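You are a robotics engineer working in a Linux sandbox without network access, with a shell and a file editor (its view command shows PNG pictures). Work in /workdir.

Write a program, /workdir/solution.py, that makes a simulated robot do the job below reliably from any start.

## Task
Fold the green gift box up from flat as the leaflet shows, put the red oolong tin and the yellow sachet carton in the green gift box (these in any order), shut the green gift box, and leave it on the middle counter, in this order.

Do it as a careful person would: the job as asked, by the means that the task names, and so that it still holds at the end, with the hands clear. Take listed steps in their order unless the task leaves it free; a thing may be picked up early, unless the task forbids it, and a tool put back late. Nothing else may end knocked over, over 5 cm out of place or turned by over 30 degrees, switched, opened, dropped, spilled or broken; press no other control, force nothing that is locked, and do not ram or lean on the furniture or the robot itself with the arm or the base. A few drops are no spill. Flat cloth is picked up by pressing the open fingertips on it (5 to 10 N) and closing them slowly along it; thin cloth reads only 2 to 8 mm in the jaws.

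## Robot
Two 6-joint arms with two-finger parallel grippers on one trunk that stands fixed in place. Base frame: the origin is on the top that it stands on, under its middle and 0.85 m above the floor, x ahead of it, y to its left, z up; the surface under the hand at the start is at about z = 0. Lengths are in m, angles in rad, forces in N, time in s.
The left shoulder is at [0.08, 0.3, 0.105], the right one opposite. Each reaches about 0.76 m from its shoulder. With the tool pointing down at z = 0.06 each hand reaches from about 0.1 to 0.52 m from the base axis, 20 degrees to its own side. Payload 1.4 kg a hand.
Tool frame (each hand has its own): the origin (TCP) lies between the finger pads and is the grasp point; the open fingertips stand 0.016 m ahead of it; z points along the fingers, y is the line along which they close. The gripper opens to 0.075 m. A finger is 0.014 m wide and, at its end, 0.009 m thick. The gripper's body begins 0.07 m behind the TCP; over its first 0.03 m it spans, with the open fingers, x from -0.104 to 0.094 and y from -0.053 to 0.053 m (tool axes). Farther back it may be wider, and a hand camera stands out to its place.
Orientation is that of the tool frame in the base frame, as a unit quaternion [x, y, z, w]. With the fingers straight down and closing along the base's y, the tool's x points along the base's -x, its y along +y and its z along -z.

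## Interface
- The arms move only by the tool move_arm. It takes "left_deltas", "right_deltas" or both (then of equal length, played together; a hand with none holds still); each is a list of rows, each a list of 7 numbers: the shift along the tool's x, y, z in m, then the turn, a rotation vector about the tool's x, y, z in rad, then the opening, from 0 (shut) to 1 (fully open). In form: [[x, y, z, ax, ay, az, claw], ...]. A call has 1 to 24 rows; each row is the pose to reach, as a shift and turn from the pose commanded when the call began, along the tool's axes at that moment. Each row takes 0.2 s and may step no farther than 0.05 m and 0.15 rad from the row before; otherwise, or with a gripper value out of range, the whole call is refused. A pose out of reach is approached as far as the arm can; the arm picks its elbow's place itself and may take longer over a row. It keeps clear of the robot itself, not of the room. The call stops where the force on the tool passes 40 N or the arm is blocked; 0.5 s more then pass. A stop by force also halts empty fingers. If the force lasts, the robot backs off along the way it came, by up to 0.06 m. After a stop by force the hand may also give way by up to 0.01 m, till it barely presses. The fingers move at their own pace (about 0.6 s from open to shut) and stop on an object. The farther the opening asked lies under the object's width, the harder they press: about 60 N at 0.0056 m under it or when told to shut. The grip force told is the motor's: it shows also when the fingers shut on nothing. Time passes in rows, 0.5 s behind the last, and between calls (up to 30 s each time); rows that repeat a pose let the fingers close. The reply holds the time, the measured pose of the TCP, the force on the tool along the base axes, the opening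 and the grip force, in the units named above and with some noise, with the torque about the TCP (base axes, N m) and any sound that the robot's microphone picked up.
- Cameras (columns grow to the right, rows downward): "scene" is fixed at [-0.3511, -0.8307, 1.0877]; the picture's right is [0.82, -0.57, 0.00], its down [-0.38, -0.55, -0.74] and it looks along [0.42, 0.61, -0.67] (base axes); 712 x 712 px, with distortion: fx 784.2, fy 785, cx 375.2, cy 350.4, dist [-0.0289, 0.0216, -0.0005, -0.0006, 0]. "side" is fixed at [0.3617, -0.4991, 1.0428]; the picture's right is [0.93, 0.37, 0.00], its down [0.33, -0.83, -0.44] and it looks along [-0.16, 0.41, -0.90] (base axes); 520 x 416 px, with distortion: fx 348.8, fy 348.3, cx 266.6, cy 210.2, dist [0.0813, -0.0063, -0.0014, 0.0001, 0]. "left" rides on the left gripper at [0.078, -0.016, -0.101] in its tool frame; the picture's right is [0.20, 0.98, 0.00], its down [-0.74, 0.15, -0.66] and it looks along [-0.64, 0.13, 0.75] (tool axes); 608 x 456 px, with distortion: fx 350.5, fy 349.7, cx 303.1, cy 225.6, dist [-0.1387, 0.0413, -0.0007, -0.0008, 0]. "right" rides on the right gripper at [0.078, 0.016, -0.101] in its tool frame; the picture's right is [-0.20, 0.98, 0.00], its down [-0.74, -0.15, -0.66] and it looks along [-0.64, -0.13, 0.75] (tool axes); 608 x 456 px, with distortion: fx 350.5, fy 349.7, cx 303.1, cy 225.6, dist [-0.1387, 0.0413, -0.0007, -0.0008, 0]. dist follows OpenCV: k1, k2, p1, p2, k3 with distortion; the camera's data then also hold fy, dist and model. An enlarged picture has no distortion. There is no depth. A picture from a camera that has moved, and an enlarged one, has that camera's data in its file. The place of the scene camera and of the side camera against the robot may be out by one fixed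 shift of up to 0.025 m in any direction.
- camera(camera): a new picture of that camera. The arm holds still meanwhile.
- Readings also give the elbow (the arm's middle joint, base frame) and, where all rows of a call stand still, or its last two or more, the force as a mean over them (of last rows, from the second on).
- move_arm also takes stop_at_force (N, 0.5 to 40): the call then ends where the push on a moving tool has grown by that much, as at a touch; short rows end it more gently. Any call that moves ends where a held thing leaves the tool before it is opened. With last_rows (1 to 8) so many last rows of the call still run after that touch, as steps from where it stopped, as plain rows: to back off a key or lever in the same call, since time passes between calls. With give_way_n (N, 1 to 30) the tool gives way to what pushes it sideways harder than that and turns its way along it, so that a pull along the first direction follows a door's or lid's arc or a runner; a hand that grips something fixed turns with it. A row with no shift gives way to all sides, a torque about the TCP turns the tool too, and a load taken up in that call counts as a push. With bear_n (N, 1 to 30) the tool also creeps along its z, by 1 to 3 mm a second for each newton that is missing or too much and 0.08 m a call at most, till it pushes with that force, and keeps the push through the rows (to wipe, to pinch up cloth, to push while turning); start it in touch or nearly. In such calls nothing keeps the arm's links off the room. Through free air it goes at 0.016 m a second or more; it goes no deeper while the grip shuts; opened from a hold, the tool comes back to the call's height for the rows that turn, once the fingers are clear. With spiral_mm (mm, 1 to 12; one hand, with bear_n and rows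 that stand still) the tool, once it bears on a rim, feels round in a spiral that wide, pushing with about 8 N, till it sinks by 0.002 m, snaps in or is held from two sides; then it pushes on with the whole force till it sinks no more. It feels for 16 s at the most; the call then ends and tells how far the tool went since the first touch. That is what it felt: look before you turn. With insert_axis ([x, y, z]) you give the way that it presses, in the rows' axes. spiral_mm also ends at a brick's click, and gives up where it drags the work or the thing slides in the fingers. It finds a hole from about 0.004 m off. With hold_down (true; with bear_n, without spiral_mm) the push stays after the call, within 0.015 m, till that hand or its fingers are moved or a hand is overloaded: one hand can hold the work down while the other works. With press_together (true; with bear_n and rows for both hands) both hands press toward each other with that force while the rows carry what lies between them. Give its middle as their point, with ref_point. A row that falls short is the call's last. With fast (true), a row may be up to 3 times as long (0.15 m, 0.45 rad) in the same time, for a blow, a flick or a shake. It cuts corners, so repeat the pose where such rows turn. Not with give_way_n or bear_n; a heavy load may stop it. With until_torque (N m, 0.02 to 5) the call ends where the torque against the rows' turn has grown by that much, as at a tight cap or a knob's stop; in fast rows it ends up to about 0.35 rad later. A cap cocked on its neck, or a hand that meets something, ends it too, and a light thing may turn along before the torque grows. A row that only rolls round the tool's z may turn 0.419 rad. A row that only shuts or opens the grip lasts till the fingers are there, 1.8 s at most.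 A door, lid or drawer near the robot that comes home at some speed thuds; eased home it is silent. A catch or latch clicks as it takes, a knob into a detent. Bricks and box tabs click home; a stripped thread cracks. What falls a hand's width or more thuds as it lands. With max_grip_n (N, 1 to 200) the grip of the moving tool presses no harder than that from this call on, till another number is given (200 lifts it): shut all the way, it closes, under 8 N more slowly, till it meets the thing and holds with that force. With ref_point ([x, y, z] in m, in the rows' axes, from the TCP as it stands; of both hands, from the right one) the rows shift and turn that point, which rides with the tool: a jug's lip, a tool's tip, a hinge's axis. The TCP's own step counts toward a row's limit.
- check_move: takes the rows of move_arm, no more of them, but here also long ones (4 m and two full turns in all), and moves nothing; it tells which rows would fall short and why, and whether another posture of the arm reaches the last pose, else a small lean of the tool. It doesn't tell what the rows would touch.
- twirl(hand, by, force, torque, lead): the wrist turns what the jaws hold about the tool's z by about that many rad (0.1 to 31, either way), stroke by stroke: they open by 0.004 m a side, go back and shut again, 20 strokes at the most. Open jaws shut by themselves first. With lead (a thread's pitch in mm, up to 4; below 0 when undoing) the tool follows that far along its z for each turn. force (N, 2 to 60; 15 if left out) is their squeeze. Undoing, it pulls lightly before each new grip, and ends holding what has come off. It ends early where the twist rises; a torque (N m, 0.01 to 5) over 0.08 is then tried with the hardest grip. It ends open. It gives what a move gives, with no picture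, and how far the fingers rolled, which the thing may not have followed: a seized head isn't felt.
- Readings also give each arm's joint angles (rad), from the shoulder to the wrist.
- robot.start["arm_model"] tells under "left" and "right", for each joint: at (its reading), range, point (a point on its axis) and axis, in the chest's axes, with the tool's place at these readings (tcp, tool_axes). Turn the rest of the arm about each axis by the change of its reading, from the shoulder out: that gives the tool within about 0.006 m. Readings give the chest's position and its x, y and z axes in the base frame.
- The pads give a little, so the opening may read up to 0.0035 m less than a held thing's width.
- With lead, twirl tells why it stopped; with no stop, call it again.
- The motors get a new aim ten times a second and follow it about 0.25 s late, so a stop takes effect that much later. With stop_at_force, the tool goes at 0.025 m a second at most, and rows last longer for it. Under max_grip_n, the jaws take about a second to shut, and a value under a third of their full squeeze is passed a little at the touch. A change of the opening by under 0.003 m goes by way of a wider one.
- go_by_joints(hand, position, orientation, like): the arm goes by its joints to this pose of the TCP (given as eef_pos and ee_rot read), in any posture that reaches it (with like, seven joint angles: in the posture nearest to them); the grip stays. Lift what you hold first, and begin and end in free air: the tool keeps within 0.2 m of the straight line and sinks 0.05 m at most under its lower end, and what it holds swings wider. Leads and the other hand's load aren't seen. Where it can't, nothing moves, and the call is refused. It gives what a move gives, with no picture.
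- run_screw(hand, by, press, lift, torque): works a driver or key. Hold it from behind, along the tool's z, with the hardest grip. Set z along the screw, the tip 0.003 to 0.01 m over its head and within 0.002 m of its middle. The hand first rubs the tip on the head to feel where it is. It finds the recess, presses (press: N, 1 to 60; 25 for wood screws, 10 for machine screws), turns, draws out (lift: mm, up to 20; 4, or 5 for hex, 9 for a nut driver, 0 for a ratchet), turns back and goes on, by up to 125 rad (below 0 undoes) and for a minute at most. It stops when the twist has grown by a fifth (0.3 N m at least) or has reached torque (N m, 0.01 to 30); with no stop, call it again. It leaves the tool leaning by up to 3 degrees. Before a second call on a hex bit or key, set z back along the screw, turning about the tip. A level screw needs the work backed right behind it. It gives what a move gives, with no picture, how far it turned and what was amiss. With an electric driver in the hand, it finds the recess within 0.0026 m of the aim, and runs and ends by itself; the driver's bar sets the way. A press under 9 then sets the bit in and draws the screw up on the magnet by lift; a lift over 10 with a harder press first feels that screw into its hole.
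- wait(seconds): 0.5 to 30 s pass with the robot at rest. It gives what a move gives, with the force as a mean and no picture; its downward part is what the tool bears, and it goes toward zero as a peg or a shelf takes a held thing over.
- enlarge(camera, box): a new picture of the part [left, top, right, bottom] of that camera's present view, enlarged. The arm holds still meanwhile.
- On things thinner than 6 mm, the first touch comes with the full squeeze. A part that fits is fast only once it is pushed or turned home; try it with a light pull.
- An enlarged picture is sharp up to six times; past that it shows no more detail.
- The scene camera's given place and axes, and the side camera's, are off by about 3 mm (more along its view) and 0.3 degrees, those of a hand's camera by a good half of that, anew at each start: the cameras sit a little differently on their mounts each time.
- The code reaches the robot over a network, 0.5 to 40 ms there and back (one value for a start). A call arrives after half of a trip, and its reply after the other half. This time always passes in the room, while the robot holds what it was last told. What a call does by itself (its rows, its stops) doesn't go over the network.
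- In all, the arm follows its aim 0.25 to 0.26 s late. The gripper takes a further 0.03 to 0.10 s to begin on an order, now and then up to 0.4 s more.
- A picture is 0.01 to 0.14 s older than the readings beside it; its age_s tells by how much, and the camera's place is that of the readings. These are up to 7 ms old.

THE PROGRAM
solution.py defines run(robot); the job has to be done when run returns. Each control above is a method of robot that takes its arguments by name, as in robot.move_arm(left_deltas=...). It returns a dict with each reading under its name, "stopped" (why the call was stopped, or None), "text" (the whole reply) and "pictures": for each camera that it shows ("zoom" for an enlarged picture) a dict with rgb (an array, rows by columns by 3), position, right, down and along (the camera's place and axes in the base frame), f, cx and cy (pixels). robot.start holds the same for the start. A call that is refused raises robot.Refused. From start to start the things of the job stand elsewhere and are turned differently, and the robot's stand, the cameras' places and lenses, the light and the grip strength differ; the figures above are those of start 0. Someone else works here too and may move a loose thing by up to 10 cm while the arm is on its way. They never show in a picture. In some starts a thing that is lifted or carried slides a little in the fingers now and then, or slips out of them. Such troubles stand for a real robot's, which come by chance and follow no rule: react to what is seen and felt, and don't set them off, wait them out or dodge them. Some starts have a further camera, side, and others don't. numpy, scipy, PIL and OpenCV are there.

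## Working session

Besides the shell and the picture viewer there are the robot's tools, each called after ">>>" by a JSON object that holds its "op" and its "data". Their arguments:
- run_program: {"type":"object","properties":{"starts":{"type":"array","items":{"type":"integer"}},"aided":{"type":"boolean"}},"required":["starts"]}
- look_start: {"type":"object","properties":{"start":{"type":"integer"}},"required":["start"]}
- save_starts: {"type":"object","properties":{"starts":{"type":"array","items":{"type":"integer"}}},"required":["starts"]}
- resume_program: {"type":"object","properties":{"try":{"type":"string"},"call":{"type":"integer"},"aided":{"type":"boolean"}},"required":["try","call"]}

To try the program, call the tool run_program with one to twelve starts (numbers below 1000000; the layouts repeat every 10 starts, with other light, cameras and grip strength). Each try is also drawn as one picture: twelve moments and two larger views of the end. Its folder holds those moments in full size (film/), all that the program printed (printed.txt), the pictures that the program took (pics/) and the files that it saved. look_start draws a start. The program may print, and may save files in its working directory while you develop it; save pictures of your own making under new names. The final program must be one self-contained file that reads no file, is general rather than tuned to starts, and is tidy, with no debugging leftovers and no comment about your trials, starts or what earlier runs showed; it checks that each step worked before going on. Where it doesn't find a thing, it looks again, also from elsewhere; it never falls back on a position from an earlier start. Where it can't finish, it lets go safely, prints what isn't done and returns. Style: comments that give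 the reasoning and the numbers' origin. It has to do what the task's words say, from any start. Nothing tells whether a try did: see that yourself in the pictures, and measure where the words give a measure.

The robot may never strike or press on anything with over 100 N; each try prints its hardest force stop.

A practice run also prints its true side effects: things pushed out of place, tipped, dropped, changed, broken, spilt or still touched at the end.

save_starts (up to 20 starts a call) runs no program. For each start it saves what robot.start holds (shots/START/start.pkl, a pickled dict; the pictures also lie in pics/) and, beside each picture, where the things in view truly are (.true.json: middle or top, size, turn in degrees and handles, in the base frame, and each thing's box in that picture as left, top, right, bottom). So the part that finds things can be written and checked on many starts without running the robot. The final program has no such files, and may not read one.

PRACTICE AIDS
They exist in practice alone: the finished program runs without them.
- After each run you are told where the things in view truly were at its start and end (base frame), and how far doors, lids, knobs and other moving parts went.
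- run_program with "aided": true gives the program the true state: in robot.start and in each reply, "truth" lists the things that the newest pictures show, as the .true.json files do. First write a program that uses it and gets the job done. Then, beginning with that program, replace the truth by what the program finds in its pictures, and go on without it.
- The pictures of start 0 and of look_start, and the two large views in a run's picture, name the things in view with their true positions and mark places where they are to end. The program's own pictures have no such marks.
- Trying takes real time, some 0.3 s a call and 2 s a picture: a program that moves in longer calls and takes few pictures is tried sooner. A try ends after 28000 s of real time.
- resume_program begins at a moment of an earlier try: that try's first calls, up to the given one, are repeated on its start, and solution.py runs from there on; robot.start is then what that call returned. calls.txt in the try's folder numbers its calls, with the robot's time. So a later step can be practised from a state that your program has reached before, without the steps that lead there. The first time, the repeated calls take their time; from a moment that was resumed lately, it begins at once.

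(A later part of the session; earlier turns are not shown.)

```bash
cd /workdir; sed -n 1,420p src/f_job.py
```

```text
# ---------------------------------------------------------------------------------- the steps
# Folded card springs back: a crease held at some angle for five seconds comes to rest at about
# 0.66 x (angle - 12). So each is folded well past the angle that it is to keep. Of several creases
# in a row, the first to break takes all the folding; so the holder is set right beside the one meant.

SETTLE = 5


def rest_angle(folded):
    return .66 * (folded - 12)


class Job(Bench):
    """The steps of the leaflet, and the choice of the next one."""

    # Making room.

    def tuck_is_free(self):
        """Whether a finger fits between the blank's far end and the leaflet, where both hands reach."""
        ends = apply(self.box(), [[TUCK_END, 45, 0], [TUCK_END, -45, 0]])
        return (ends[:, 0].max() < self.before_leaflet(28, 400) and abs(ends[:, 1].mean() - 100) < 35
                and abs(wrap(self.world.state[5])) < 20)

    def plan_pull(self):
        """The corner between lid and wing (a point of the blank), the straight stroke of a fingertip in it that
        best frees the tuck, and where the blank then lies."""
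        strokes, start, plans = grid(range(-100, 21, 6), range(-240, 241, 8), [0]), self.world.state[[0, 1, 5]], []
        ends = np.array([[TUCK_END, 45, 0], [TUCK_END, -45, 0]])
        limit = max(apply(self.box(), ends)[:, 0].max(), self.before_leaflet(20, 420)) + 2
        for side in LETTER:
            # Sliding friction acts at u = 55 with a radius of gyration of 135 mm (from the blank's outline).
            corner = np.array([213, 81.5 * side, 0])
            lever, places, lack = np.cross(Z, corner - 55 * X), np.tile(start, (len(strokes), 1)), 0
            for _ in range(12):
                frames = flats(places)
                step = swing(np.swapaxes(frames, 1, 2), strokes / 12)
                turning = step @ lever / (135 ** 2 + lever @ lever)
                push = step - np.outer(turning, lever)
                places = places + np.c_[swing(frames, push - np.outer(turning, 55 * Y))[:, :2], np.degrees(turning)]
                tips = carry(flats(places)[:, None], ends)
                # The corner takes pushes from straight back to straight across; the leaflet must not be touched.
                lack += np.maximum(push[:, 0], 0) + np.maximum(side * push[:, 1], 0) + np.maximum(tips[..., 0].max(1) - limit, 0)
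            miss = (2 * np.maximum(tips[..., 0].max(1) - self.before_leaflet(42, 380), 0)
                    + np.maximum(abs(tips[..., 1].mean(1) - 98) - 12, 0) + 3 * np.maximum(abs(wrap(places[:, 2])) - 14, 0))
            miss += .8 * abs(wrap(places[:, 2]))
            costs = 20 * lack + miss + .1 * length(strokes) + 99 * (length(strokes) < 10)
            plans.append((costs.min(), side, corner, strokes[np.argmin(costs)], places[np.argmin(costs)]))
        return min(plans)[2:]

    def pull_back(self):
        """A fingertip on the counter, hooked into a corner of the blank, slides and turns it. The hand leans the
        way that it goes: a tip pushed ahead of the hand would jam on the counter."""
        self.release()
        corner, stroke, _ = self.plan_pull()
        beside, B = corner + [6, 6 * np.sign(corner[1]), 0], self.box()
        parked = {hand: self.parking(hand) for hand in HANDS}
        options = [(hand, aimed(bearing(-stroke) + off, tilt, camera))
                   for hand in HANDS for off, tilt, camera in grid((0, -40, 40), (12, 22), range(0, 360, 30))]

        def ease(option):
            poses = [standing(apply(B, beside) + shift, option[1]) for shift in (NIL, stroke)]
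            if option[1][:, 0] @ unit(stroke) < -.45 or min(self.posture(option[0], T)[1] for T in poses) < .05:
                return -99    # the finger's slanting edge would ride up on the card
            return min(self.ease(option[0], T, 0, parked[OTHER[option[0]]]) for T in poses)

        hand, R = max(options, key=ease)
        self.park(OTHER[hand])
        self.approach(hand, standing(beside, B[:3, :3].T @ R), 18 * Z, 0)
        B, (again, new_stroke, place) = self.box(), self.plan_pull()
        stroke = new_stroke if again[1] == corner[1] else stroke
        level = up(self.feel({hand: standing(apply(B, beside), R)})[hand])
        first, last = (level @ standing(apply(B, corner) + shift, R) for shift in (NIL, stroke))
        self.move(hand, way(level @ standing(apply(B, beside), R), force=-2 * Z), way(first, force=unit(stroke) - 2 * Z), last, rest=2)
        off = pose(flat(*place)[:3, :3] @ (beside - corner)) @ last
        self.move(hand, way(up(2) @ off, force=NIL), up(40) @ off, step=10)
        self.world.expect(flat(*place))
        self.look([hand])

    # Raising a flat panel. No finger fits under it, so the back of the shut jaws presses on its
    # end and takes it up by friction. From the counter that holds to 45 degrees, which leaves the
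    # panel ajar; a second pass then sets the fingers lower than the edge and can go all the way.

    def lift_edge(self, hand, crease, along, orientation, angle, holder, force):
        point, axis, out = HINGE[crease]
        panel, reach = {'tuck': ('tuck', TUCK_END - LID_END), 'front': ('front', HEIGHT)}.get(
            crease, ('inner' + crease[-1], INNER_END - OUTER_END))
        start = max(self.world.angles[crease], 0)

        def edge(bent):
            return apply(fold({crease: bent})[panel], point + along * axis + reach * out - CARD / 2 * Z)

        below = np.clip(edge(start)[2] - 2, 0, 13) if start > 6 else 0
        start, level = (start if below else 0), 0

        def touch(bent, off=0, above=0):
            R = orientation(bent)
            lower = below * (Z if bent < 90 else fold({crease: bent})[panel][:3, :3] @ out)
            return at(edge(bent) - lower + off * out + (level + above) * Z, R, [0, -8 * np.sign(R[:, 1] @ out), 16])

        def push(bent):
            return -out * np.interp(bent, [45, 90, 150], [force, 3, 1.5]) + Z * np.interp(bent, [90, 150], [0, -3])

        holder(self.box() @ touch(start, 8, 30))
        self.approach(hand, touch(start, 8), (18 + below) * Z, 0)
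        if below < 4:
            level = self.feel({hand: self.box() @ touch(start, 6, .4)})[hand] + .4
        self.follow(hand, way(touch(start, 6), force=NIL), touch(start), way(force=push(0)), step=3)
        self.follow(hand, touch(start, 0, 2), step=1)
        rising = np.linspace(start + 2, angle, 12)[1:]
        self.follow(hand, *[way(touch(bent), force=push(bent)) for bent in rising], step=4 if angle < 60 else 6)
        self.wait(SETTLE if angle > 100 else 3)
        rest = .9 * rest_angle(angle)
        self.follow(hand, way(touch(angle - 10), force=push(angle) / 3),
                    *[way(touch(bent, 2), force=NIL) for bent in np.linspace(angle - 15, rest, 5)],
                    touch(rest, 10), touch(rest, 10, 30))
        return max(start - 5, -3), rest_angle(angle) - 2, rest_angle(angle) + 14

    def held_by(self, hand, point, R, force):
        """A holder for lift_edge. The other hand goes near its work first, while it still has a way there."""
        def holder(waiting):
            if not self.holds(hand, point):
                self.release()
                self.travel(OTHER[hand], waiting, 0)
                self.pin(hand, point, R, force)
        return holder

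    def lift_tuck(self):
        """The tuck becomes the handle for all that hangs on the back wall."""
        ajar = self.world.angles['tuck'] > 12
        outcome = self.lift_edge('left', 'tuck', 0, lambda bent: aimed(180, -3, 90), 90 if ajar else 46,
                                 self.held_by('right', (160, -35), aimed(20, 35, 290), 25), 5.5 if ajar else 7)
        self.inspect('left', {'tuck': outcome})

    def pinch_tuck(self):
        """Gives the grip's pose in the tuck's frame. A tuck that leans out is set upright by the shutting jaws."""
        self.release()
        self.park('right')
        angles = self.world.angles
        upright = max(angles['tuck'], 90 - angles['back'] - angles['lid'])
        grip = inv(fold({'tuck': 90})['tuck']) @ at(HINGE['tuck'][0] + [0, 3, 14], aimed(0, 0, 90))
        T = fold({**angles, 'tuck': upright})['tuck'] @ grip
        wide = pose([28 * np.sin(np.radians(upright - angles['tuck'])) + 2, 0, 0]) @ T
        self.approach('left', wide, 45 * Z, 68)
        self.follow('left', wide, step=12)
        self.shut_on_card('left', T, 'tuck', step=3)
        self.world.expect(angles={'tuck': upright})
        return T

    def front_place(self):
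        """Turned like this, the blank's front lies clear of the post and the raised lid clear of the leaflet."""
        return flat(self.before_leaflet(175, 213), 40, -28)

    def slide(self, hand, T, to):
        self.follow(hand, T, box=to, step=12, twist=2.3, rest=1)
        self.world.expect(to)

    def raise_lid(self):
        """Bends the back crease by the tuck, which makes the blank short enough to be slid out from under the post."""
        T = self.pinch_tuck()
        start = self.world.angles['back']
        self.slide('left', T, flat(self.before_leaflet(270, 125), 90, 0))
        self.holder = None    # the left hand keeps its pinch while the right one pins a side flap
        self.pin('right', (25, -170), aimed(90, 20, 180), 25)
        back, tuck = HINGE['back'][0], HINGE['tuck'][0]
        grip = about(back, start * Y) @ inv(self.box()) @ self.arms['left'].meant

        def raised(angle, pull):
            # The tuck is let out and the hand leant over, or the wrist would run out of travel;
            # a pull of 2 mm keeps lid and back wall in line.
            return (about(back, -angle * Y) @ pose([pull * min(1, angle / 20), 0, 0])
                    @ about(tuck, np.interp(angle, [0, 30, 100], [0, 20, 65]) * Y)
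                    @ about(tuck + 15 * Z, -np.interp(angle, [30, 70], [0, 15]) * X) @ grip)

        self.follow('left', *[raised(angle, 2) for angle in np.linspace(start, 85, 13)[1:]], step=10)
        self.wait(SETTLE)
        self.follow('left', *[raised(angle, 0) for angle in np.linspace(85, 48, 5)[1:]], step=10)
        self.world.expect(angles={'back': 45, 'tuck': 58})
        self.release()
        self.holder = 'left', 'tuck'
        self.park('right')
        self.slide('left', raised(48, 0), self.front_place())
        self.release()
        self.inspect('left', {'back': (-3, 38, 60), 'tuck': (20, 48, 80), 'lid': (-12, 0, 45)})

    def slide_by_tuck(self):
        self.slide('left', self.pinch_tuck(), self.front_place())
        self.release()
        self.inspect('left', {'tuck': (20, 50, 80)})

    # Leaflet, picture 2: front and back walls.

    def lift_front(self):
        def orientation(bent):    # leaning aside keeps the wrist off the raised lid
            return turn(X, -np.interp(bent, [45, 90, 120], [0, 25, 30])) @ aimed(0, np.interp(bent, [45, 90, 144], [-3, 0, 15]), 90)

        ajar = self.world.angles['front'] > 12
        outcome = self.lift_edge('left', 'front', 38, orientation, 144 if ajar else 46,
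                                 self.held_by('right', (6, -38), aimed(120, 37, 245), 28), 6 if ajar else 8)
        if ajar:
            self.release()
        self.inspect('left', {'front': outcome, 'front earL': (-20, -5, 10)} if ajar else {'front': outcome})

    def fold_back(self):
        """Pinched by its ear, the back wall can be folded against the counter. Past 137 degrees the ears
        bear on the floor, and a fingertip of the other hand presses it on to about 149."""
        self.release()
        self.park('left')
        start, to = self.world.angles['back'], flat(self.before_leaflet(135, 255), 56, 0)
        # The fingers lie along the ear: steeper, they would touch the wing; flatter, the camera meets the arm's foot.
        grip = at([HALF_DEPTH + 35, -99, CARD / 2], np.c_[heading(227), Z, heading(137)])
        self.pinch('right', fold({'back': start})['back'] @ grip, 'back ear', 48, 30)
        B = self.box()
        self.move('right', *[way(mix(B, to, min((angle - start) / 45, 1)) @ fold({'back': angle})['back'] @ grip, force=-3 * Z)
                             for angle in np.linspace(start, 137, 9)[1:]], step=10, rest=1)
        self.world.expect(to, {'back': 133, 'lid': 0})
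        self.look(ranges={'back': (100, 145), 'lid': (-25, 15)})
        angles = self.world.angles

        def press(angle):
            return against({**angles, 'back': angle}, 'back', (HALF_DEPTH + 50, 45), aimed(270, 15, 200))

        self.approach('left', press(angles['back'] - 4), [8, 0, 20], 0)
        self.follow('left', press(angles['back'] - 4), way(press(angles['back']), force=-3 * Z), step=4)
        self.release()
        self.follow('left', *[way(press(angle), force=-6 * Z) for angle in (145, 151, 156)], step=3)
        self.wait(SETTLE + 1)
        self.follow('left', way(press(140), force=NIL), press(125), pose([5, 5, 0]) @ press(110),
                    pose([15, 30, 0]) @ press(100), pose([20, 90, 15]) @ press(100), step=10)
        self.world.expect(angles={'back earL': -12, 'back earR': -12, 'lid': 0, 'back': 85})
        self.park('right')
        self.inspect('left', {'back': (40, 85, 110), 'front': (50, 82, 100), 'lid': (-20, 0, 25), 'tuck': (20, 48, 70)})

    # Pictures 3 to 5, one side after the other: the hand of that side works and the other one holds.

    def side_place(self, side):
        return flat(self.before_leaflet(135, 242), -35 * side, 0)

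    def break_top(self, side):
        """The crease over the outer wall must be broken first. Else the inner wall alone folds, and lands on the ears."""
        hand, other, k = HAND_AT[side], HAND_AT[-side], LETTER[side]
        point = (-10, 101 * side)
        if not self.holds(other, point) and np.any(np.greater(gap(self.box(), self.side_place(side)), (18, 8))):
            self.release()
            self.park(hand)
            self.hold_front(other, self.side_place(side), 2)
        outcome = self.lift_edge(hand, 'top' + k, -20 * side, lambda bent: aimed(270, -3, 180, side), 50,
                                 self.held_by(other, point, aimed(45, 36, 195, side), 22), 6)
        self.inspect(hand, {'top' + k: outcome, 'inner' + k: (-5, 1, 30), 'outer' + k: (-3, 0, 30)})

    def fold_ear(self, side, wall):
        """Pushes low on the ear: higher up, the push would tip its wall over instead."""
        hand, ear = HAND_AT[side], f'{wall} ear{LETTER[side]}'
        self.hold_front(HAND_AT[-side], self.side_place(side))
        # fold, and the hand's azimuth, tilt and camera that keep it clear of the lid and the other hand
        table = {'back': [(0, 308, 45, 220), (45, 308, 45, 218), (90, 305, 45, 218), (120, 300, 46, 222), (150, 300, 46, 225)],
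                 'front': [(0, 325, 35, 205), (45, 320, 35, 220), (90, 310, 35, 225), (120, 300, 35, 232), (150, 290, 35, 235)]}[wall]
        start, point = self.world.angles[ear], ((HALF_DEPTH + 11) * (1 if wall == 'back' else -1), side * (EAR_FOOT + 40))

        def push(angle, force=0):
            angles = {'back': 87, 'front': 88, ear: angle}
            return way(against(angles, ear, point, aimed(*blend(angle, table), side)), force=force * inward(angles, ear))

        behind = pose(3 * Z - 6 * push(start, 1.5)[2]) @ push(start)[0]
        self.approach(hand, behind, [0, 10 * side, 18], 0)
        self.follow(hand, behind, step=6)
        self.follow(hand, *[push(angle, 1.5) for angle in np.linspace(start, 136, 13)], step=10)
        self.wait(SETTLE)
        self.follow(hand, *[push(angle) for angle in np.linspace(136, 78, 6)], pose([0, 40 * side, 30]) @ push(78)[0], step=12)
        self.inspect(hand, {ear: (-20, 84, 120)})

    @staticmethod
    def astride_side(side, point, tilt, forward, opening):
        """Jaws that open across a side wall, with the edge of the outer pad at a point."""
        return at(point, turn(X, -side * tilt) @ aimed(0, forward, 180), [0, side * opening / 2, 16])

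    def raise_side(self, side):
        """Sets the inner wall upright with one finger, pinches it, and bends the outer wall's foot by it."""
        hand, k = HAND_AT[side], LETTER[side]
        self.hold_front(HAND_AT[-side], self.side_place(side))
        angles = self.world.angles

        def end(top):
            return apply(fold({'outer' + k: angles['outer' + k] * (90 - top) / 70, 'top' + k: top})['inner' + k], [-22, side * INNER_END, 0])

        start = angles['top' + k] + angles['inner' + k]
        below = np.clip(end(start)[2] - 2.5, 0, 13)

        def touch(top, off=0, force=0):
            point = end(top) + [0, side * off, -below]
            opening = np.clip(abs(point[1]) - 132, 18, OPEN)    # the inner finger stays over the outer wall
            return way(self.astride_side(side, point, 3, np.interp(top, [35, 88], [0, 20]), opening), opening, -side * force * Y)

        def held(outer):
            level = turn(X, -side * 8 * outer / 90)
            crease = apply(fold({'outer' + k: outer})['outer' + k], [-8, side * OUTER_END, CARD / 2])
            return at(crease + 38 * level[:, 2], level @ aimed(0, 20, 180))

        T, opening, _ = touch(start, 7)
        self.approach(hand, T, 22 * Z, opening)
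        self.follow(hand, T, step=6)
        self.follow(hand, touch(start), touch(start, force=4), step=3)
        self.follow(hand, *[touch(top, force=np.interp(top, [25, 60, 88], [4, 2.5, 1])) for top in np.linspace(start, 88, 9)[1:]], step=5)
        self.follow(hand, way(held(0), 15, NIL), way(opening=0), step=6, rest=3)
        if self.width(hand) > .7:
            self.follow(hand, *[way(held(outer), force=1.5 * inward({'outer' + k: outer}, 'outer' + k))
                                for outer in np.linspace(0, 90, 9)[1:]], step=7, rest=2)
            self.wait(SETTLE)
            self.follow(hand, *[way(held(outer), force=NIL) for outer in (80, 68, 55)])
        T = inv(self.box()) @ self.arms[hand].meant
        self.follow(hand, way(opening=8), way(up(8) @ T, 45), way(pose([0, 5 * side, 45]) @ T, 52))
        self.inspect(hand, {'outer' + k: (-3, 47, 75), 'top' + k: (-3, 24, 80), 'inner' + k: (-5, 1, 60)})

    def set_back_upright(self, side):
        """A wall that leans out lifts its ear's corner into the way of the wall that is rolled over it."""
        hand, wing, angles = HAND_AT[side], 'wing' + LETTER[side], self.world.angles
        self.hold_front(HAND_AT[-side], self.side_place(side))

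        def push(back):
            return against({**angles, 'back': back}, wing, (165, 98 * side), aimed(284, 46, 115, side))

        behind = pose([8, 0, 0]) @ push(angles['back'])
        self.approach(hand, behind, [6, 25 * side, 15], 0)
        self.follow(hand, behind, push(angles['back']), push(95), step=5, rest=3)
        self.follow(hand, push(78), pose([8, 50 * side, 30]) @ push(78))
        self.inspect(hand, {'back': (60, 88, 100)})

    def roll_side(self, side):
        """One finger sweeps the inner wall up and over the ears; then the jaws, astride the wall, squeeze it home."""
        hand, k = HAND_AT[side], LETTER[side]
        self.hold_front(HAND_AT[-side], self.side_place(side))
        chain = ['outer' + k, 'top' + k, 'inner' + k]
        start = [self.world.angles[name] for name in chain]

        def sweep(angles, tilt, forward, u, opening, force):
            angles, R = dict(zip(chain, angles)), turn(X, -side * tilt) @ aimed(0, forward, 180)
            T = against(angles, chain[2], (u, side * (TOP_END + 26)), R, opening, [0, -side * (opening / 2 + 4), 16])
            return way(T, opening, force * inward(angles, chain[2]))

        def astride(tilt, opening, depth, outer=90):
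            point = apply(fold({chain[0]: outer})[chain[0]], [-1, side * (OUTER_END - depth), 0])
            return way(self.astride_side(side, point, tilt, 33, opening), opening, NIL)

        clicks = self.clicks
        if sum(start) < 150:
            first = sweep(start, 36, 20, -5, 44, 1.5)
            self.approach(hand, pose([0, 7 * side, 0]) @ first[0], [0, 12 * side, 8], 44)
            self.follow(hand, pose([0, 7 * side, 0]) @ first[0], first,
                        *[sweep(np.maximum(angles, start), *rest) for angles, *rest in (
                            ((70, 45, 5), 36, 30, 0, 44, 1.5), ((90, 55, 8), 36, 35, 3, 44, 1.5),
                            ((90, 75, 10), 34, 36, 3, 42, 2.5), ((90, 92, 12), 30, 36, 2, 40, 3))], step=7)
        else:    # rolled over already: the outer finger sets the wall upright before the other one comes down
            behind = pose([0, 6 * side, 0]) @ astride(45, 58, 13, start[0])[0]
            self.approach(hand, behind, [0, 12 * side, 14], 58)
            self.follow(hand, behind, *[astride(45, 58, 13, outer) for outer in np.linspace(start[0], 90, 3)], astride(30, 46, 20), step=6)
        if self.world.locked:    # the finished side now holds the walls, and the hands would be too close
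            self.release()
            self.park(HAND_AT[-side])
        self.follow(hand, astride(20, 36, 22), astride(8, 32, 32), step=6)
        # The tab must scrape over the floor. Only jaws that reach well down the wall overcome that friction.
        for depth in (44, 49, 49):
            self.follow(hand, astride(0, 28, depth), step=6, rest=1)
            self.follow(hand, way(astride(0, 12, depth)[0], 0), step=6, rest=5)
            if self.width(hand) < 11.5:    # a finished wall is 9.7 mm thick
                break
        # That has pushed the wall's top up. Pressing down while the grip is eased drops the tab into its slot.
        T = self.arms[hand].meant = self.tool(hand)
        self.move(hand, way(T, 0, -18 * Z), rest=1)
        self.move(hand, way(up(-1) @ T, 7), way(up(-3) @ T, 8), way(up(-5) @ T, 9), step=1, rest=2)
        T = astride(0, 9.7, 46)[0]
        self.follow(hand, way(T, 24, NIL), step=35, rest=2)
        self.follow(hand, way(up(10) @ T, 56), up(70) @ T, step=14)
        self.inspect(hand, {chain[0]: (25, 89, 96), chain[2]: (0, 96, 105), chain[1]: (15, 83, 95)})
        outer, top, inner = (self.world.angles[name] for name in chain)
        if outer > 82 and outer + top + inner > 250:
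            self.world.locked.update({chain[0]: 90, chain[1]: 83, chain[2]: 96, 'front ear' + k: 89, 'back ear' + k: 89})
            for _ in range(2):
                if self.clicks == clicks:
                    self.seat_tab(side)

    def seat_tab(self, side):
        """A tab that has not clicked stands on the rim of its slot: press on the wall's top, and rock it."""
        hand = HAND_AT[side]
        T = standing([-4, 79 * side, HEIGHT + CARD], turn(X, -25 * side) @ aimed(0, 30, 180))
        self.approach(hand, T, 14 * Z, 0)
        self.follow(hand, T, way(force=-20 * Z), *[way(force=push * Y - 20 * Z) for push in (3, -3, 3, -3, 0)], step=4, rest=1)
        self.follow(hand, way(T, force=NIL), up(30) @ T)
        self.look([hand])

    # The items.

    def in_the_way(self, name):
        """Whether it lies where the blank is slid about: within 285 mm of the middle between the arms."""
        T = self.world.items.get(name)
        return T is None or np.min(abs(apply(T, grid((-.5, .5), (-.5, .5), [0]) * ITEMS[name])[:, 1])) < 285

    def pick(self, name):
        """Grips an item across its width. Gives the hand, its tilt, and how far off the middle it grips (towards its camera)."""
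        self.release()
        T = self.locate(name)
        hand = 'left' if T[1, 3] > 0 else 'right'
        self.park(OTHER[hand])

        def grips(T):
            return [(at([*T[:2, 3], 7] + off * heading(camera), aimed(camera + 180, tilt, camera)), tilt, off)
                    for tilt, camera, off in grid((12, 0, 24), bearing(T[:3, 0]) + np.array([0, 180]), (0, -18, 18))]

        def ease(option):
            return self.ease(hand, option[0], OPEN) - abs(option[1] - 12) / 4 - abs(option[2]) / 3

        for _ in range(4):
            self.travel(hand, up(55) @ max(grips(T), key=ease)[0], OPEN)
            before, T = T, self.locate(name, hand)
            G, tilt, off = max(grips(T), key=lambda option: ease(option) - gap(option[0], self.tool(hand))[1])
            if norm((T - before)[:2, 3]) < 15 and gap(G, self.tool(hand))[1] < 20:
                break
        else:
            raise Trouble(f'the {name} does not keep still')
        self.move(hand, up(35) @ G, step=10, rest=1)
        self.move(hand, G, stop_at_force=22)
        self.move(hand, way(G, 0), rest=5, max_grip_n=20)
```

```bash
cd /workdir; sed -n 420,670p src/f_job.py
```

```text
        self.move(hand, way(G, 0), rest=5, max_grip_n=20)
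        self.check_grip(hand, name)
        self.note_item(name, None)
        self.arms[hand].load = name
        self.move(hand, up(45) @ G, step=10)
        self.check_grip(hand, name)
        return hand, tilt, off

    def check_grip(self, hand, name):
        if abs(self.width(hand) - ITEMS[name][1]) > 6:
            raise Trouble(f'the {name} is not in the jaws')

    def unhand(self, hand):
        self.arms[hand].load = None
        self.move(hand, way(opening=min(self.width(hand) + 8, OPEN)), rest=4, max_grip_n=200)

    def put_down(self, hand, tilt=12):
        """Lays what the hand holds on the counter, outside the arm's foot and clear of the blank."""
        name, side = self.arms[hand].load, SIGN[hand]
        G = max((at([x, y * side, 7.5], aimed(yaw, tilt, 180 + yaw, side)) for y, x, yaw in grid((400, 440), (260, 300), (30, 0, 60))),
                key=lambda G: self.ease(hand, G, OPEN))
        self.travel(hand, up(35) @ G)
        self.move(hand, G, step=6, rest=1)
        self.unhand(hand)
        self.move(hand, way(up(60) @ G, OPEN), step=12)
        self.note_item(name, pose([*G[:2, 3], ITEMS[name][2] / 2], turn(Z, bearing(G[:3, 0]))))
        self.locate(name, hand)

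    def set_aside(self, name):
        if name not in self.world.items:
            self.locate(name)
        if self.in_the_way(name):
            hand, tilt, _ = self.pick(name)
            self.put_down(hand, tilt)
            self.park(hand)

    def find_inside(self, name, hand):
        """The item's pose in the box's frame, or None if it isn't seen there."""
        height = CARD + sum(ITEMS[other][2] for other in self.packed)
        spots = apply(self.box(), grid((-20, 0, 20), (-40, -20, 0, 20, 40), [height + 17]))
        self.face(hand, spots.mean(0), spots, lambda rays: rays.any(1).sum())
        views = self.look([hand])
        T = self.world.find_item(views + [self.view(source, spots, 90) for source in self.fixed], name, spots.mean(0), height)
        return None if T is None else inv(self.box()) @ T

    def pack(self, name):
        """The open jaws would not fit in the box, so the item is let go 25 mm over its place, under the
        overhang of the tuck. It comes in from the front, with the hand leant back."""
        self.release()
        self.park(*HANDS)
        self.look()
        hand, tilt, off = self.pick(name)
        side = SIGN[hand]
        G = at([7, (off - 4) * side, 35], turn(Y, -14) @ aimed(270, tilt, 90, side))
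        over, outside = pose([-22, 0, 55]) @ G, pose([-82, 0, 65]) @ G
        self.approach(hand, outside, NIL, None)
        self.check_grip(hand, name)
        self.follow(hand, over, G, rest=1)
        self.unhand(hand)
        self.follow(hand, over, outside, step=12)
        if self.find_inside(name, hand) is not None:
            self.packed.append(name)
        self.park(hand)

    # Pictures 6 and 7: the wings, and the lid with its tuck.

    def fold_wing(self, side):
        """From the side, the front finger sweeps the wing round while the other one passes behind the lid;
        then the jaws squeeze it flat on the lid."""
        hand, wing = HAND_AT[side], 'wing' + LETTER[side]
        if not self.holds(HAND_AT[-side], 'front wall'):
            self.release()
            self.park(hand)
        self.hold_front(HAND_AT[-side], flat(self.before_leaflet(135, 235), -20 * side, 0), 8)
        now, R = self.world.angles, aimed(270, 68, 90, side)

        def sweep(angle, back, lid, reach, force):
            angles, point = {**now, wing: angle, 'back': back, 'lid': lid}, (148, side * (WING_FOOT + reach))
            opening = np.clip(72 - apply(fold(angles)[wing], [*point, 0])[0], 0, 62) if angle > 30 else 0
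            T = against(angles, wing, point, R, opening, [0, -np.sign(R[0, 1]) * (opening / 2 + 4), 16])
            return way(T, opening, force * inward(angles, wing))

        def squeeze(ahead, opening):
            return way(at(apply(fold({'back': 87})['lid'], [150, 46 * side, CARD]) - ahead * X, R), opening, NIL)

        # The lid yields to the push until the wing's crease breaks, and to the other side afterwards.
        keys = [(12, 90, 6, 32, 3), (28, 90, 10, 34, 4.5), (50, 90, 8, 36, 3.5), (70, 90, 4, 34, 2.5),
                (90, 89, 0, 32, 2), (112, 87, -3, 31, 2), (132, 86, -5, 30, 3)]
        first = sweep(now[wing], now['back'], now['lid'], 30, 0)
        behind = pose(-6 * inward(now, wing)) @ first[0]
        self.approach(hand, behind, [5, 45 * side, 15], first[1])
        self.follow(hand, behind, step=6)
        self.follow(hand, first, *[sweep(*key) for key in keys if key[0] > now[wing] + 8], step=7)
        for opening in (22, 9):
            self.follow(hand, squeeze(opening / 2 - 3, opening), step=5, rest=3)
        self.wait(SETTLE)
        T = squeeze(24, 68)
        self.follow(hand, T, step=35, rest=2)
        self.follow(hand, T[0] @ up(-70))
        self.inspect(hand, {wing: (-10, 92, 130), 'lid': (-15, 0, 30), 'tuck': (20, 48, 80)})

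    def shut_lid(self):
        """The jaws straddle the ridge between lid and tuck. Pressing down, the front finger folds the tuck under;
        then the hand swings the lid down with the tuck held in, and at last one finger presses it home."""
        to = flat(self.before_leaflet(125, 245), -28, -20)    # turned so that the right wrist has its travel
        if np.any(np.greater(gap(self.box(), to), (15, 6))) and self.world.angles['lid'] < 20:
            if not self.holds('left', 'front wall'):
                self.release()
                self.park('right')
            self.hold_front('left', to, 2)
        self.release()
        self.park('left')
        self.look()
        now = self.world.angles

        def astride(lid, tuck, reach, lean, clear, ahead, down):
            poses = fold({'back': 90, 'lid': lid, 'tuck': tuck})
            point, R = apply(poses['tuck'], [LID_END + reach, 0, 0]), turn(Y, lean - lid) @ aimed(270, 24, 90, -1)
            across = R[:, 1] * np.sign(R[0, 1])
            opening = np.clip(apply(inv(poses['lid']), point)[2] / -(across @ poses['lid'][:3, 2]) + clear, 0, OPEN)
            return way(at(point + across * opening / 2, R), opening, [-ahead, 0, -down])

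        def press(lid, force):
            R = turn(Y, -28) @ aimed(270, 20, 90, -1)
            point = apply(fold({'back': 90, 'lid': lid})['lid'], [187, 0, 0])
            return way(at(point, R, [0, 35 * np.sign(R[0, 1]), 16]), 70, -force * Z)

        # On the way down the rear finger keeps 14 mm behind the lid, or it would land on the ridge and tip the box.
        lid = now['lid'] + now['back'] - 90
        folding = [(lid, tuck, 38, 8 + (tuck - 45) / 19 + .38 * lid, 14, 0, 2) for tuck in (85, 105, 122) if tuck > now['tuck'] + 5]
        # The tuck's end clears the front wall, at a lid angle of 57, only if it is folded past 107. By then a push
        # would slide the box, so the jaws pinch the ridge by 6 mm instead.
        swinging = [(5, 118, 38, 14, 0, 1, 3), (18, 116, 38, 18, -1, 2.5, 4), (33, 115, 38, 22, -3, 1.5, 4),
                    (46, 115, 38, 26, -6, .5, 3), (57, 115, 38, 30, -6, 0, 3)]
        entering = [(66, 113, 32, 32, -3, 0, 3), (75, 106, 24, 38, 0, 0, 3)]
        T, opening, _ = astride(lid, now['tuck'], 38, 8 + .38 * lid, 14, 0, 0)
        self.approach('right', up(6) @ T, 15 * Z, opening)
        self.follow('right', up(6) @ T, *[astride(*key) for key in folding + [key for key in swinging if key[0] > lid + 3]], step=6)
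        self.follow('right', *[astride(*key) for key in entering], step=6)
        self.follow('right', press(75, 2), step=4, rest=1)
        self.follow('right', press(82, 3), press(90, 3), press(90, 9), step=4, rest=1)
        self.wait(3)
        self.follow('right', press(90, 0), up(60) @ press(90, 0)[0], step=6)
        self.world.expect(angles={'wingL': 90, 'wingR': 90})
        self.inspect('right', {'lid': (-10, 90, 95), 'tuck': (30, 89, 120), 'wingL': (0, 90, 110), 'wingR': (0, 90, 110)})

    # The order of the work.

    def is_shut(self):
        return self.world.angles['back'] + self.world.angles['lid'] > 173

    def next_step(self):
        """The first thing that the box, as last seen, still needs: a method and its arguments, or None."""
        angles, locked = self.world.angles, self.world.locked
        if not locked:
            for name in ITEMS:
                if self.in_the_way(name):
                    return self.set_aside, name
            if angles['back'] < 26:
                return (self.raise_lid if angles['tuck'] > 36 else self.lift_tuck if self.tuck_is_free() else self.pull_back),
            if angles['front'] < 66 and angles['back'] < 60:
                far = np.any(np.greater(gap(self.box(), self.front_place()), (25, 12)))
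                return (self.slide_by_tuck if far else self.lift_front),
            if angles['back'] < 68:
                return self.fold_back,
        for side, k in LETTER.items():
            if 'outer' + k in locked:
                continue
            if angles['outer' + k] + angles['top' + k] + angles['inner' + k] < 11:
                return self.break_top, side
            for wall in ('back', 'front'):
                if angles[f'{wall} ear{k}'] < 68 and angles['outer' + k] < 30:
                    return self.fold_ear, side, wall
            if angles['outer' + k] < 30:
                return self.raise_side, side
            return (self.set_back_upright if angles['back'] < 84 and not locked else self.roll_side), side
        for name in ('carton', 'tin'):
            if name not in self.packed:
                return self.pack, name
        if not self.is_shut():
            for side, k in LETTER.items():
                if angles['wing' + k] < 76 and angles['lid'] < 20:
                    return self.fold_wing, side
            return self.shut_lid,
        return None

    def let_go(self):
        """Ends every grip and push gently and takes the hands away, whatever else has gone wrong."""
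        self.holder = None
        for hand, arm in self.arms.items():
            if arm.load and self.width(hand) < 30:
                arm.load = None
            with contextlib.suppress(Trouble):
                if arm.load:
                    self.put_down(hand)
                arm.meant, arm.force = self.tool(hand), NIL    # a move that was cut short is not taken up again
                self.move(hand, way(), max_grip_n=200)
                self.withdraw(hand, min(self.width(hand) + 25, OPEN) if self.width(hand) > .7 else 0, 35)
        for hand in HANDS:
            with contextlib.suppress(Trouble):
                self.park(hand)

    def recover(self):
        """After a mishap nothing is taken for granted: the box is measured again from both sides."""
        self.let_go()
        for hand in HANDS:
            points = rim(self.world.angles, self.world.box)
            self.face(hand, apply(self.box(), 45 * Z), points, lambda rays: rays.any(1).sum())
        self.look(HANDS)
        self.park(*HANDS)

    def missing(self):
        checks = {'the box is not folded up': len(self.world.locked) == 10,
                  **{f'the {name} is not in the box': name in self.packed for name in ITEMS},
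                  'the lid is not shut': self.is_shut()}
        return [lack for lack, fine in checks.items() if not fine]

    def work(self):
        """Does step after step, each a few times at most."""
        tries = collections.Counter()
        while step := self.next_step():
            method, *arguments = step
            label = ' '.join([method.__name__, *map(str, arguments)])
            tries[label] += 1
            if tries[label] > 6:
                raise Trouble(f'no way on from {label}')
            try:
                method(*arguments)
            except Trouble as trouble:
                print(f'{label}: {trouble}')
                with contextlib.suppress(Trouble):
                    self.recover()
        self.release()
        self.park(*HANDS)


def run(robot):
    job = Job(robot)
    try:
        job.get_bearings()
        job.work()
    except Trouble as trouble:
        print('Giving up:', trouble)
        job.let_go()
    print('Not done: ' + '; '.join(job.missing()) if job.missing() else 'The box is folded, packed and shut.')
```

```bash
cd /workdir; cat src/e_bench.py
```

```text
# ---------------------------------------------------------------------------------- looking and holding

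HAND_AT = {1: 'left', -1: 'right'}
SHUT_TIP = grid((-7, 7), (-8, 8), [16])    # corners of the shut fingertips, as the task gives them


def against(angles, panel, point, R, opening=0, anchor=TIP):
    """The pose (box frame) that has the fingers just touch a panel's outer face, near a point of the blank."""
    T = fold(angles)[panel]
    tool = at(apply(T, [*point, 0]), R, anchor)
    u, v, z = apply(inv(T) @ tool, fingers(opening)).T
    beside, radii = lookup(OUTSIDE[NAMES.index(panel)], u, v), RADII[:IN_FINGERS]
    depth = z + np.sqrt(np.maximum(radii ** 2 - beside ** 2, 0))
    return pose(-T[:3, 2] * np.max(depth[beside < radii], initial=0)) @ tool


def inward(angles, panel):
    """The way (box frame) in which a push folds this panel."""
    return fold(angles)[panel][:3, 2]


def rim(angles, box=np.eye(4)):
    """Points every 9 mm along the cut edges."""
    return carry(stacked(fold(angles, box))[RIM_PANEL[::3]], RIM_POINT[::3])


def standing(point, R):
    """Shut fingertips with their lowest corner on the level of that point."""
    return up(R[2] @ TIP - np.min(SHUT_TIP @ R[2])) @ at(point, R)


class Bench(Motion):
    """What all steps share: finding things, choosing where to look from, and holding the box."""

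    def __init__(self, robot):
        super().__init__(robot)
        self.holder = None    # the hand that holds the box, and where
        self.packed = []

    def box(self):
        return flat(*self.world.state[[0, 1, 5]])

    def before_leaflet(self, distance, most):
        """An x that keeps this distance from the leaflet's foot."""
        return min(most, self.world.leaflet[0] - distance) if self.world.leaflet else most

    def follow(self, hand, *ways, box=None, **options):
        """Like move, with poses and forces in the box's frame."""
        B = self.box() if box is None else box
        self.move(hand, *[(None if T is None else B @ T, opening, None if force is None else B[:3, :3] @ force)
                          for T, opening, force in map(as_way, ways)], **options)

    def parking(self, hand):
        """Out of the way; stretched out, an arm also hides less from the fixed cameras."""
        options = [at([x, 340 * SIGN[hand], 95], aimed(0, 0, 180)) for x in (370, 300, 230)]
        return options[np.argmax(np.minimum(self.room(hand, [self.posture(hand, T)[0] for T in options], OPEN), 35))]

    def park(self, *hands):
        for hand in hands:
            T = self.parking(hand)
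            if np.any(np.greater(gap(self.tool(hand), T), (25, 10))):
                self.travel(hand, T)

    # Looking.

    def viewpoints(self, hand, target, room=18):
        """Poses with room to spare whose camera has the target in the half of its picture above the fingers."""
        options = []
        for azimuth, elevation, distance in grid(range(0, 360, 30), (32, 46, 60), (230, 290)):
            R = aimed(azimuth + 180, 64 - elevation, azimuth)    # the target lies 26 degrees off the fingers' line
            eye = target + distance * turn(np.cross(heading(azimuth), Z), elevation) @ heading(azimuth)
            T = at(eye, R, self.mounts[hand][:3, 3])
            q, margin = self.posture(hand, T)
            if margin > .16:
                options.append((T, q))
        if not options:
            return []
        spare = self.room(hand, [q for _, q in options], self.arms[hand].opening)
        return [option for option, left in zip(options, spare) if left > room]

    def sight(self, hand, T, points, poses, others):
        """The rays from this hand's camera, were the tool at T, to the points; zero for those it can't see."""
        wide = self.wide[hand]
        wide.pose = T @ self.mounts[hand]
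        rays = points - wide.pose[:3, 3]
        far = norm(rays, axis=1)
        rays, pixels = rays / far[:, None], wide.pixels(points)
        seen = (pixels > 25).all(1) & (pixels < wide.size - 25).all(1) & (cast(poses, wide.pose[:3, 3], rays)[0] > far - 6)
        centres = np.r_[apply(T, np.r_[fingers(self.width(hand)), PALM[:20, :3]]), others] - wide.pose[:3, 3]
        radii, along = np.r_[RADII[:IN_FINGERS + 20], RADII] + 4, rays @ centres.T
        seen &= ~np.any((np.sum(centres ** 2, 1) - along ** 2 < radii ** 2) & (along > 0) & (along < far[:, None]), 1)
        return rays * seen[:, None]

    def face(self, hand, target, points, worth, used=(), room=18):
        """Takes the hand's camera to where the rays to these points are worth most, and not near a posture used
        before. It stays where it is if that is nearly as good."""
        poses, others = fold(self.world.angles, self.world.box), self.body(OTHER[hand])[0]
        here = self.tool(hand), self.posture(hand, self.tool(hand))[0]
        options = [here] + self.viewpoints(hand, target, room)
        merit = np.array([worth(self.sight(hand, T, points, poses, others)) for T, _ in options]) + 1e-6
        merit = merit / merit.max() - [.15 * (i > 0) + .1 * norm(q - here[1]) for i, (_, q) in enumerate(options)]
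        merit += [min([1.3] + [norm(q - old) for old in used]) for _, q in options]
        for best in np.argsort(-merit)[:3]:
            if best == 0 or self.way_is_free(hand, options[best][0]):
                break
        return self.posture(hand, self.tool(hand))[0]

    def way_is_free(self, hand, T):
        try:
            self.travel(hand, T)
        except Blocked:
            return False
        return True

    def look(self, hands=(), ranges=(), earlier=()):
        """Fits the box to enlarged pictures of the fixed cameras and to those of these hands."""
        corners = outlines(fold(self.world.angles, self.world.box)).reshape(-1, 3)
        close = [*earlier, *[self.view(hand) for hand in hands]]
        known = self.world.state.copy(), self.world.covariance.copy()
        views = [self.view(source, corners) for source in self.fixed]
        self.world.update(views + close, dict(ranges))
        if self.world.agreement < POOR_FIT:    # it may have been moved out of the enlarged part
            self.world.state, self.world.covariance = known
            self.world.update([self.view(source, corners, 130) for source in self.fixed] + close, dict(ranges), anew=True)
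        return close

    def inspect(self, hand, outcomes):
        """Measures creases after a step. outcomes gives the least, the likely and the largest angle of each."""
        self.world.expect(angles={name: likely for name, (_, likely, _) in outcomes.items()})
        ranges = {name: (low, high) for name, (low, _, high) in outcomes.items()}
        wanted = list(outcomes)[:2]    # the others merely may have changed on the way
        views, used, panels = [], [], RIM_PANEL[::3]
        for _ in range(3):
            frames = stacked(fold(self.world.angles, self.world.box))[panels]
            points, groups = carry(frames, RIM_POINT[::3]), [panels == NAMES.index(name) for name in wanted]

            def worth(rays):    # a panel's turn shows best in rays along it
                shows = np.sum(np.cross(rays, frames[:, :3, 2]) ** 2, 1)
                return sum(np.sqrt(shows[group].sum()) for group in groups) + .25 * np.sqrt(rays.any(1).sum())

            used.append(self.face(hand, points[np.any(groups, 0)].mean(0), points, worth, used))
            views = self.look([hand], ranges, views)
            if self.world.agreement > POOR_FIT and all(self.world.spread(name) < 4 for name in wanted):
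                return

    def approach(self, hand, T, standoff, opening):
        """Stands off a pose of the box's frame, and makes sure that the box and its panels there are where they were."""
        B, before = self.box(), rim(self.world.angles)
        self.travel(hand, B @ pose(standoff) @ T, opening)
        self.look([hand])
        shifts = length(rim(self.world.angles) - before)[length(before - apply(T, TIP)) < 45]
        if np.any(np.greater(gap(B, self.box()), (15, 7))) or shifts.max(initial=0) > 9 or self.world.agreement < POOR_FIT:
            raise Trouble('the box is not as it was')
        self.follow(hand, pose(standoff) @ T)

    def get_bearings(self):
        """Finds the blank, and calibrates each arm with its camera's pictures of it from varied postures."""
        world = self.world
        world.find_blank([self.wide[source] for source in self.fixed])
        views = [world.beyond_blank(view) for view in self.wide.values()]
        world.find_leaflet(views)
        for hand in HANDS:    # straight back from where the leaflet and the wall are
            T = self.tool(hand)
            self.move(hand, pose([min(0, 250 - T[0, 3]), 0, 0]) @ T, step=35)
        if world.agreement < GOOD_FIT:
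            world.find_blank([self.view(source) for source in self.fixed])
        if world.agreement < POOR_FIT:
            raise Trouble('the flat green box is not to be seen')
        for hand in HANDS:
            used, good = [], 0
            for u, v in [(200, 0), (150, 100), (0, -150), (150, -100), (0, 150), (-60, 0)] * 2:
                points = apply(world.box, RIM_POINT[::3])
                # Until an arm is calibrated it may be 25 mm off, and the blank's place as much again.
                q = self.face(hand, apply(world.box, [u, v, 0]), points,
                              lambda rays: min(rays.any(1).sum(), 60), used, room=50 if good < 2 else 28)
                if any(norm(q - old) < .2 for old in used):
                    continue
                used.append(q)
                view = self.view(hand)
                if world.calibrate(view):
                    views.append(world.beyond_blank(view))
                    good += 1
                elif len(used) % 2 == 0:
                    self.look(ranges={})
                if good == 6:
                    break
            if good < 3:
                raise Trouble(f'the {hand} arm could not be calibrated')
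            self.park(hand)
        self.look()
        wide = [self.view(source) for source in self.fixed]
        world.find_leaflet(views + [world.beyond_blank(view) for view in wide])
        for name in ITEMS:
            self.note_item(name, world.find_item(wide, name))

    def note_item(self, name, T):
        self.world.items.pop(name, None)
        if T is not None:
            self.world.items[name] = T

    def locate(self, name, hand=None):
        """Looks for an item where it was, then over the whole counter, and then with the hands' cameras too."""
        close, T = [self.view(hand)] if hand else [], self.world.items.get(name)
        if T is not None:
            T = self.world.find_item(close + [self.view(source, T[None, :3, 3], 170) for source in self.fixed], name)
        if T is None:
            T = self.world.find_item(close + [self.view(source) for source in self.fixed], name)
        for x, y in grid((260, 130), (-200, 200, -400, 400)):
            if T is None:
                searcher, spots = HAND_AT[np.sign(y)], grid((-60, 0, 60), (-60, 0, 60), [10]) + [x, y, 0]
                self.face(searcher, np.array([x, y, 0]), spots, lambda rays: rays.any(1).sum())
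                T = self.world.find_item([self.view(source) for source in (searcher, *self.fixed)], name)
        self.note_item(name, T)
        if T is None:
            raise Trouble(f'the {name} is not to be seen')
        return T

    # Holding. The card is too light to stay put while a crease is bent.

    def holds(self, hand, where):
        return self.holder == (hand, where)

    def pin(self, hand, point, R, force):
        """Presses the shut fingertips on a panel that lies flat."""
        if self.holds(hand, point):
            return
        self.release()
        T = standing([*point, CARD], R)
        self.approach(hand, T, 14 * Z, 0)
        self.holder = hand, point
        T = self.box() @ T
        self.move(hand, way(up(self.feel({hand: T})[hand]) @ T, force=-force * Z))

    def pinch(self, hand, T, where, standoff=35, opening=28):
        """Slides the open jaws over a panel and shuts them. T is in the box's frame."""
        self.release()
        self.approach(hand, T, -standoff * T[:3, 2], opening)
        self.follow(hand, T, step=10)
        self.shut_on_card(hand, T, where)

    def shut_on_card(self, hand, T, where, **options):
        self.holder = hand, where
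        self.follow(hand, way(T, 0), rest=4, **options)
        if not .7 < self.width(hand) < 7:    # the pads give, so 3 mm of card read less
            raise Trouble(f'the jaws missed the {where}')

    def hold_front(self, hand, to, force=9):
        """Pinches the front wall from one side, sets it upright, slides the box to a place and presses it down."""
        side = SIGN[hand]
        along = 34 if 'outer' + LETTER[side] in self.world.locked else 48    # clear of a finished side wall

        def grip(angle):
            return about(HINGE['front'][0], HINGE['front'][1] * (angle - 90)) @ at(
                [-HALF_DEPTH, side * along, 39], aimed(270, 38, 90, side))

        if not self.holds(hand, 'front wall'):
            self.pinch(hand, grip(self.world.angles['front']), 'front wall')
        elif gap(self.box(), to)[0] < 25:
            return
        self.follow(hand, way(grip(89), force=-2 * Z), way(force=-force * Z), box=to, step=12, twist=2.3, rest=1)
        self.world.expect(to, {'front': 89})
        self.look()

    def release(self):
        if self.holder:
            (hand, where), self.holder = self.holder, None
            self.withdraw(hand, *((28, 45) if isinstance(where, str) else (0, 22)))

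    def withdraw(self, hand, opening, distance):
        """Ends any push, opens the jaws and draws the fingers back along their length, as far as the arm can."""
        T = self.tool(hand)
        while distance > 5 and self.posture(hand, T @ up(-distance))[1] < .03:
            distance -= 5
        self.move(hand, way(T, force=NIL), way(opening=opening), *[way()] * (2 * (opening > 0)), T @ up(-distance), step=12)
```

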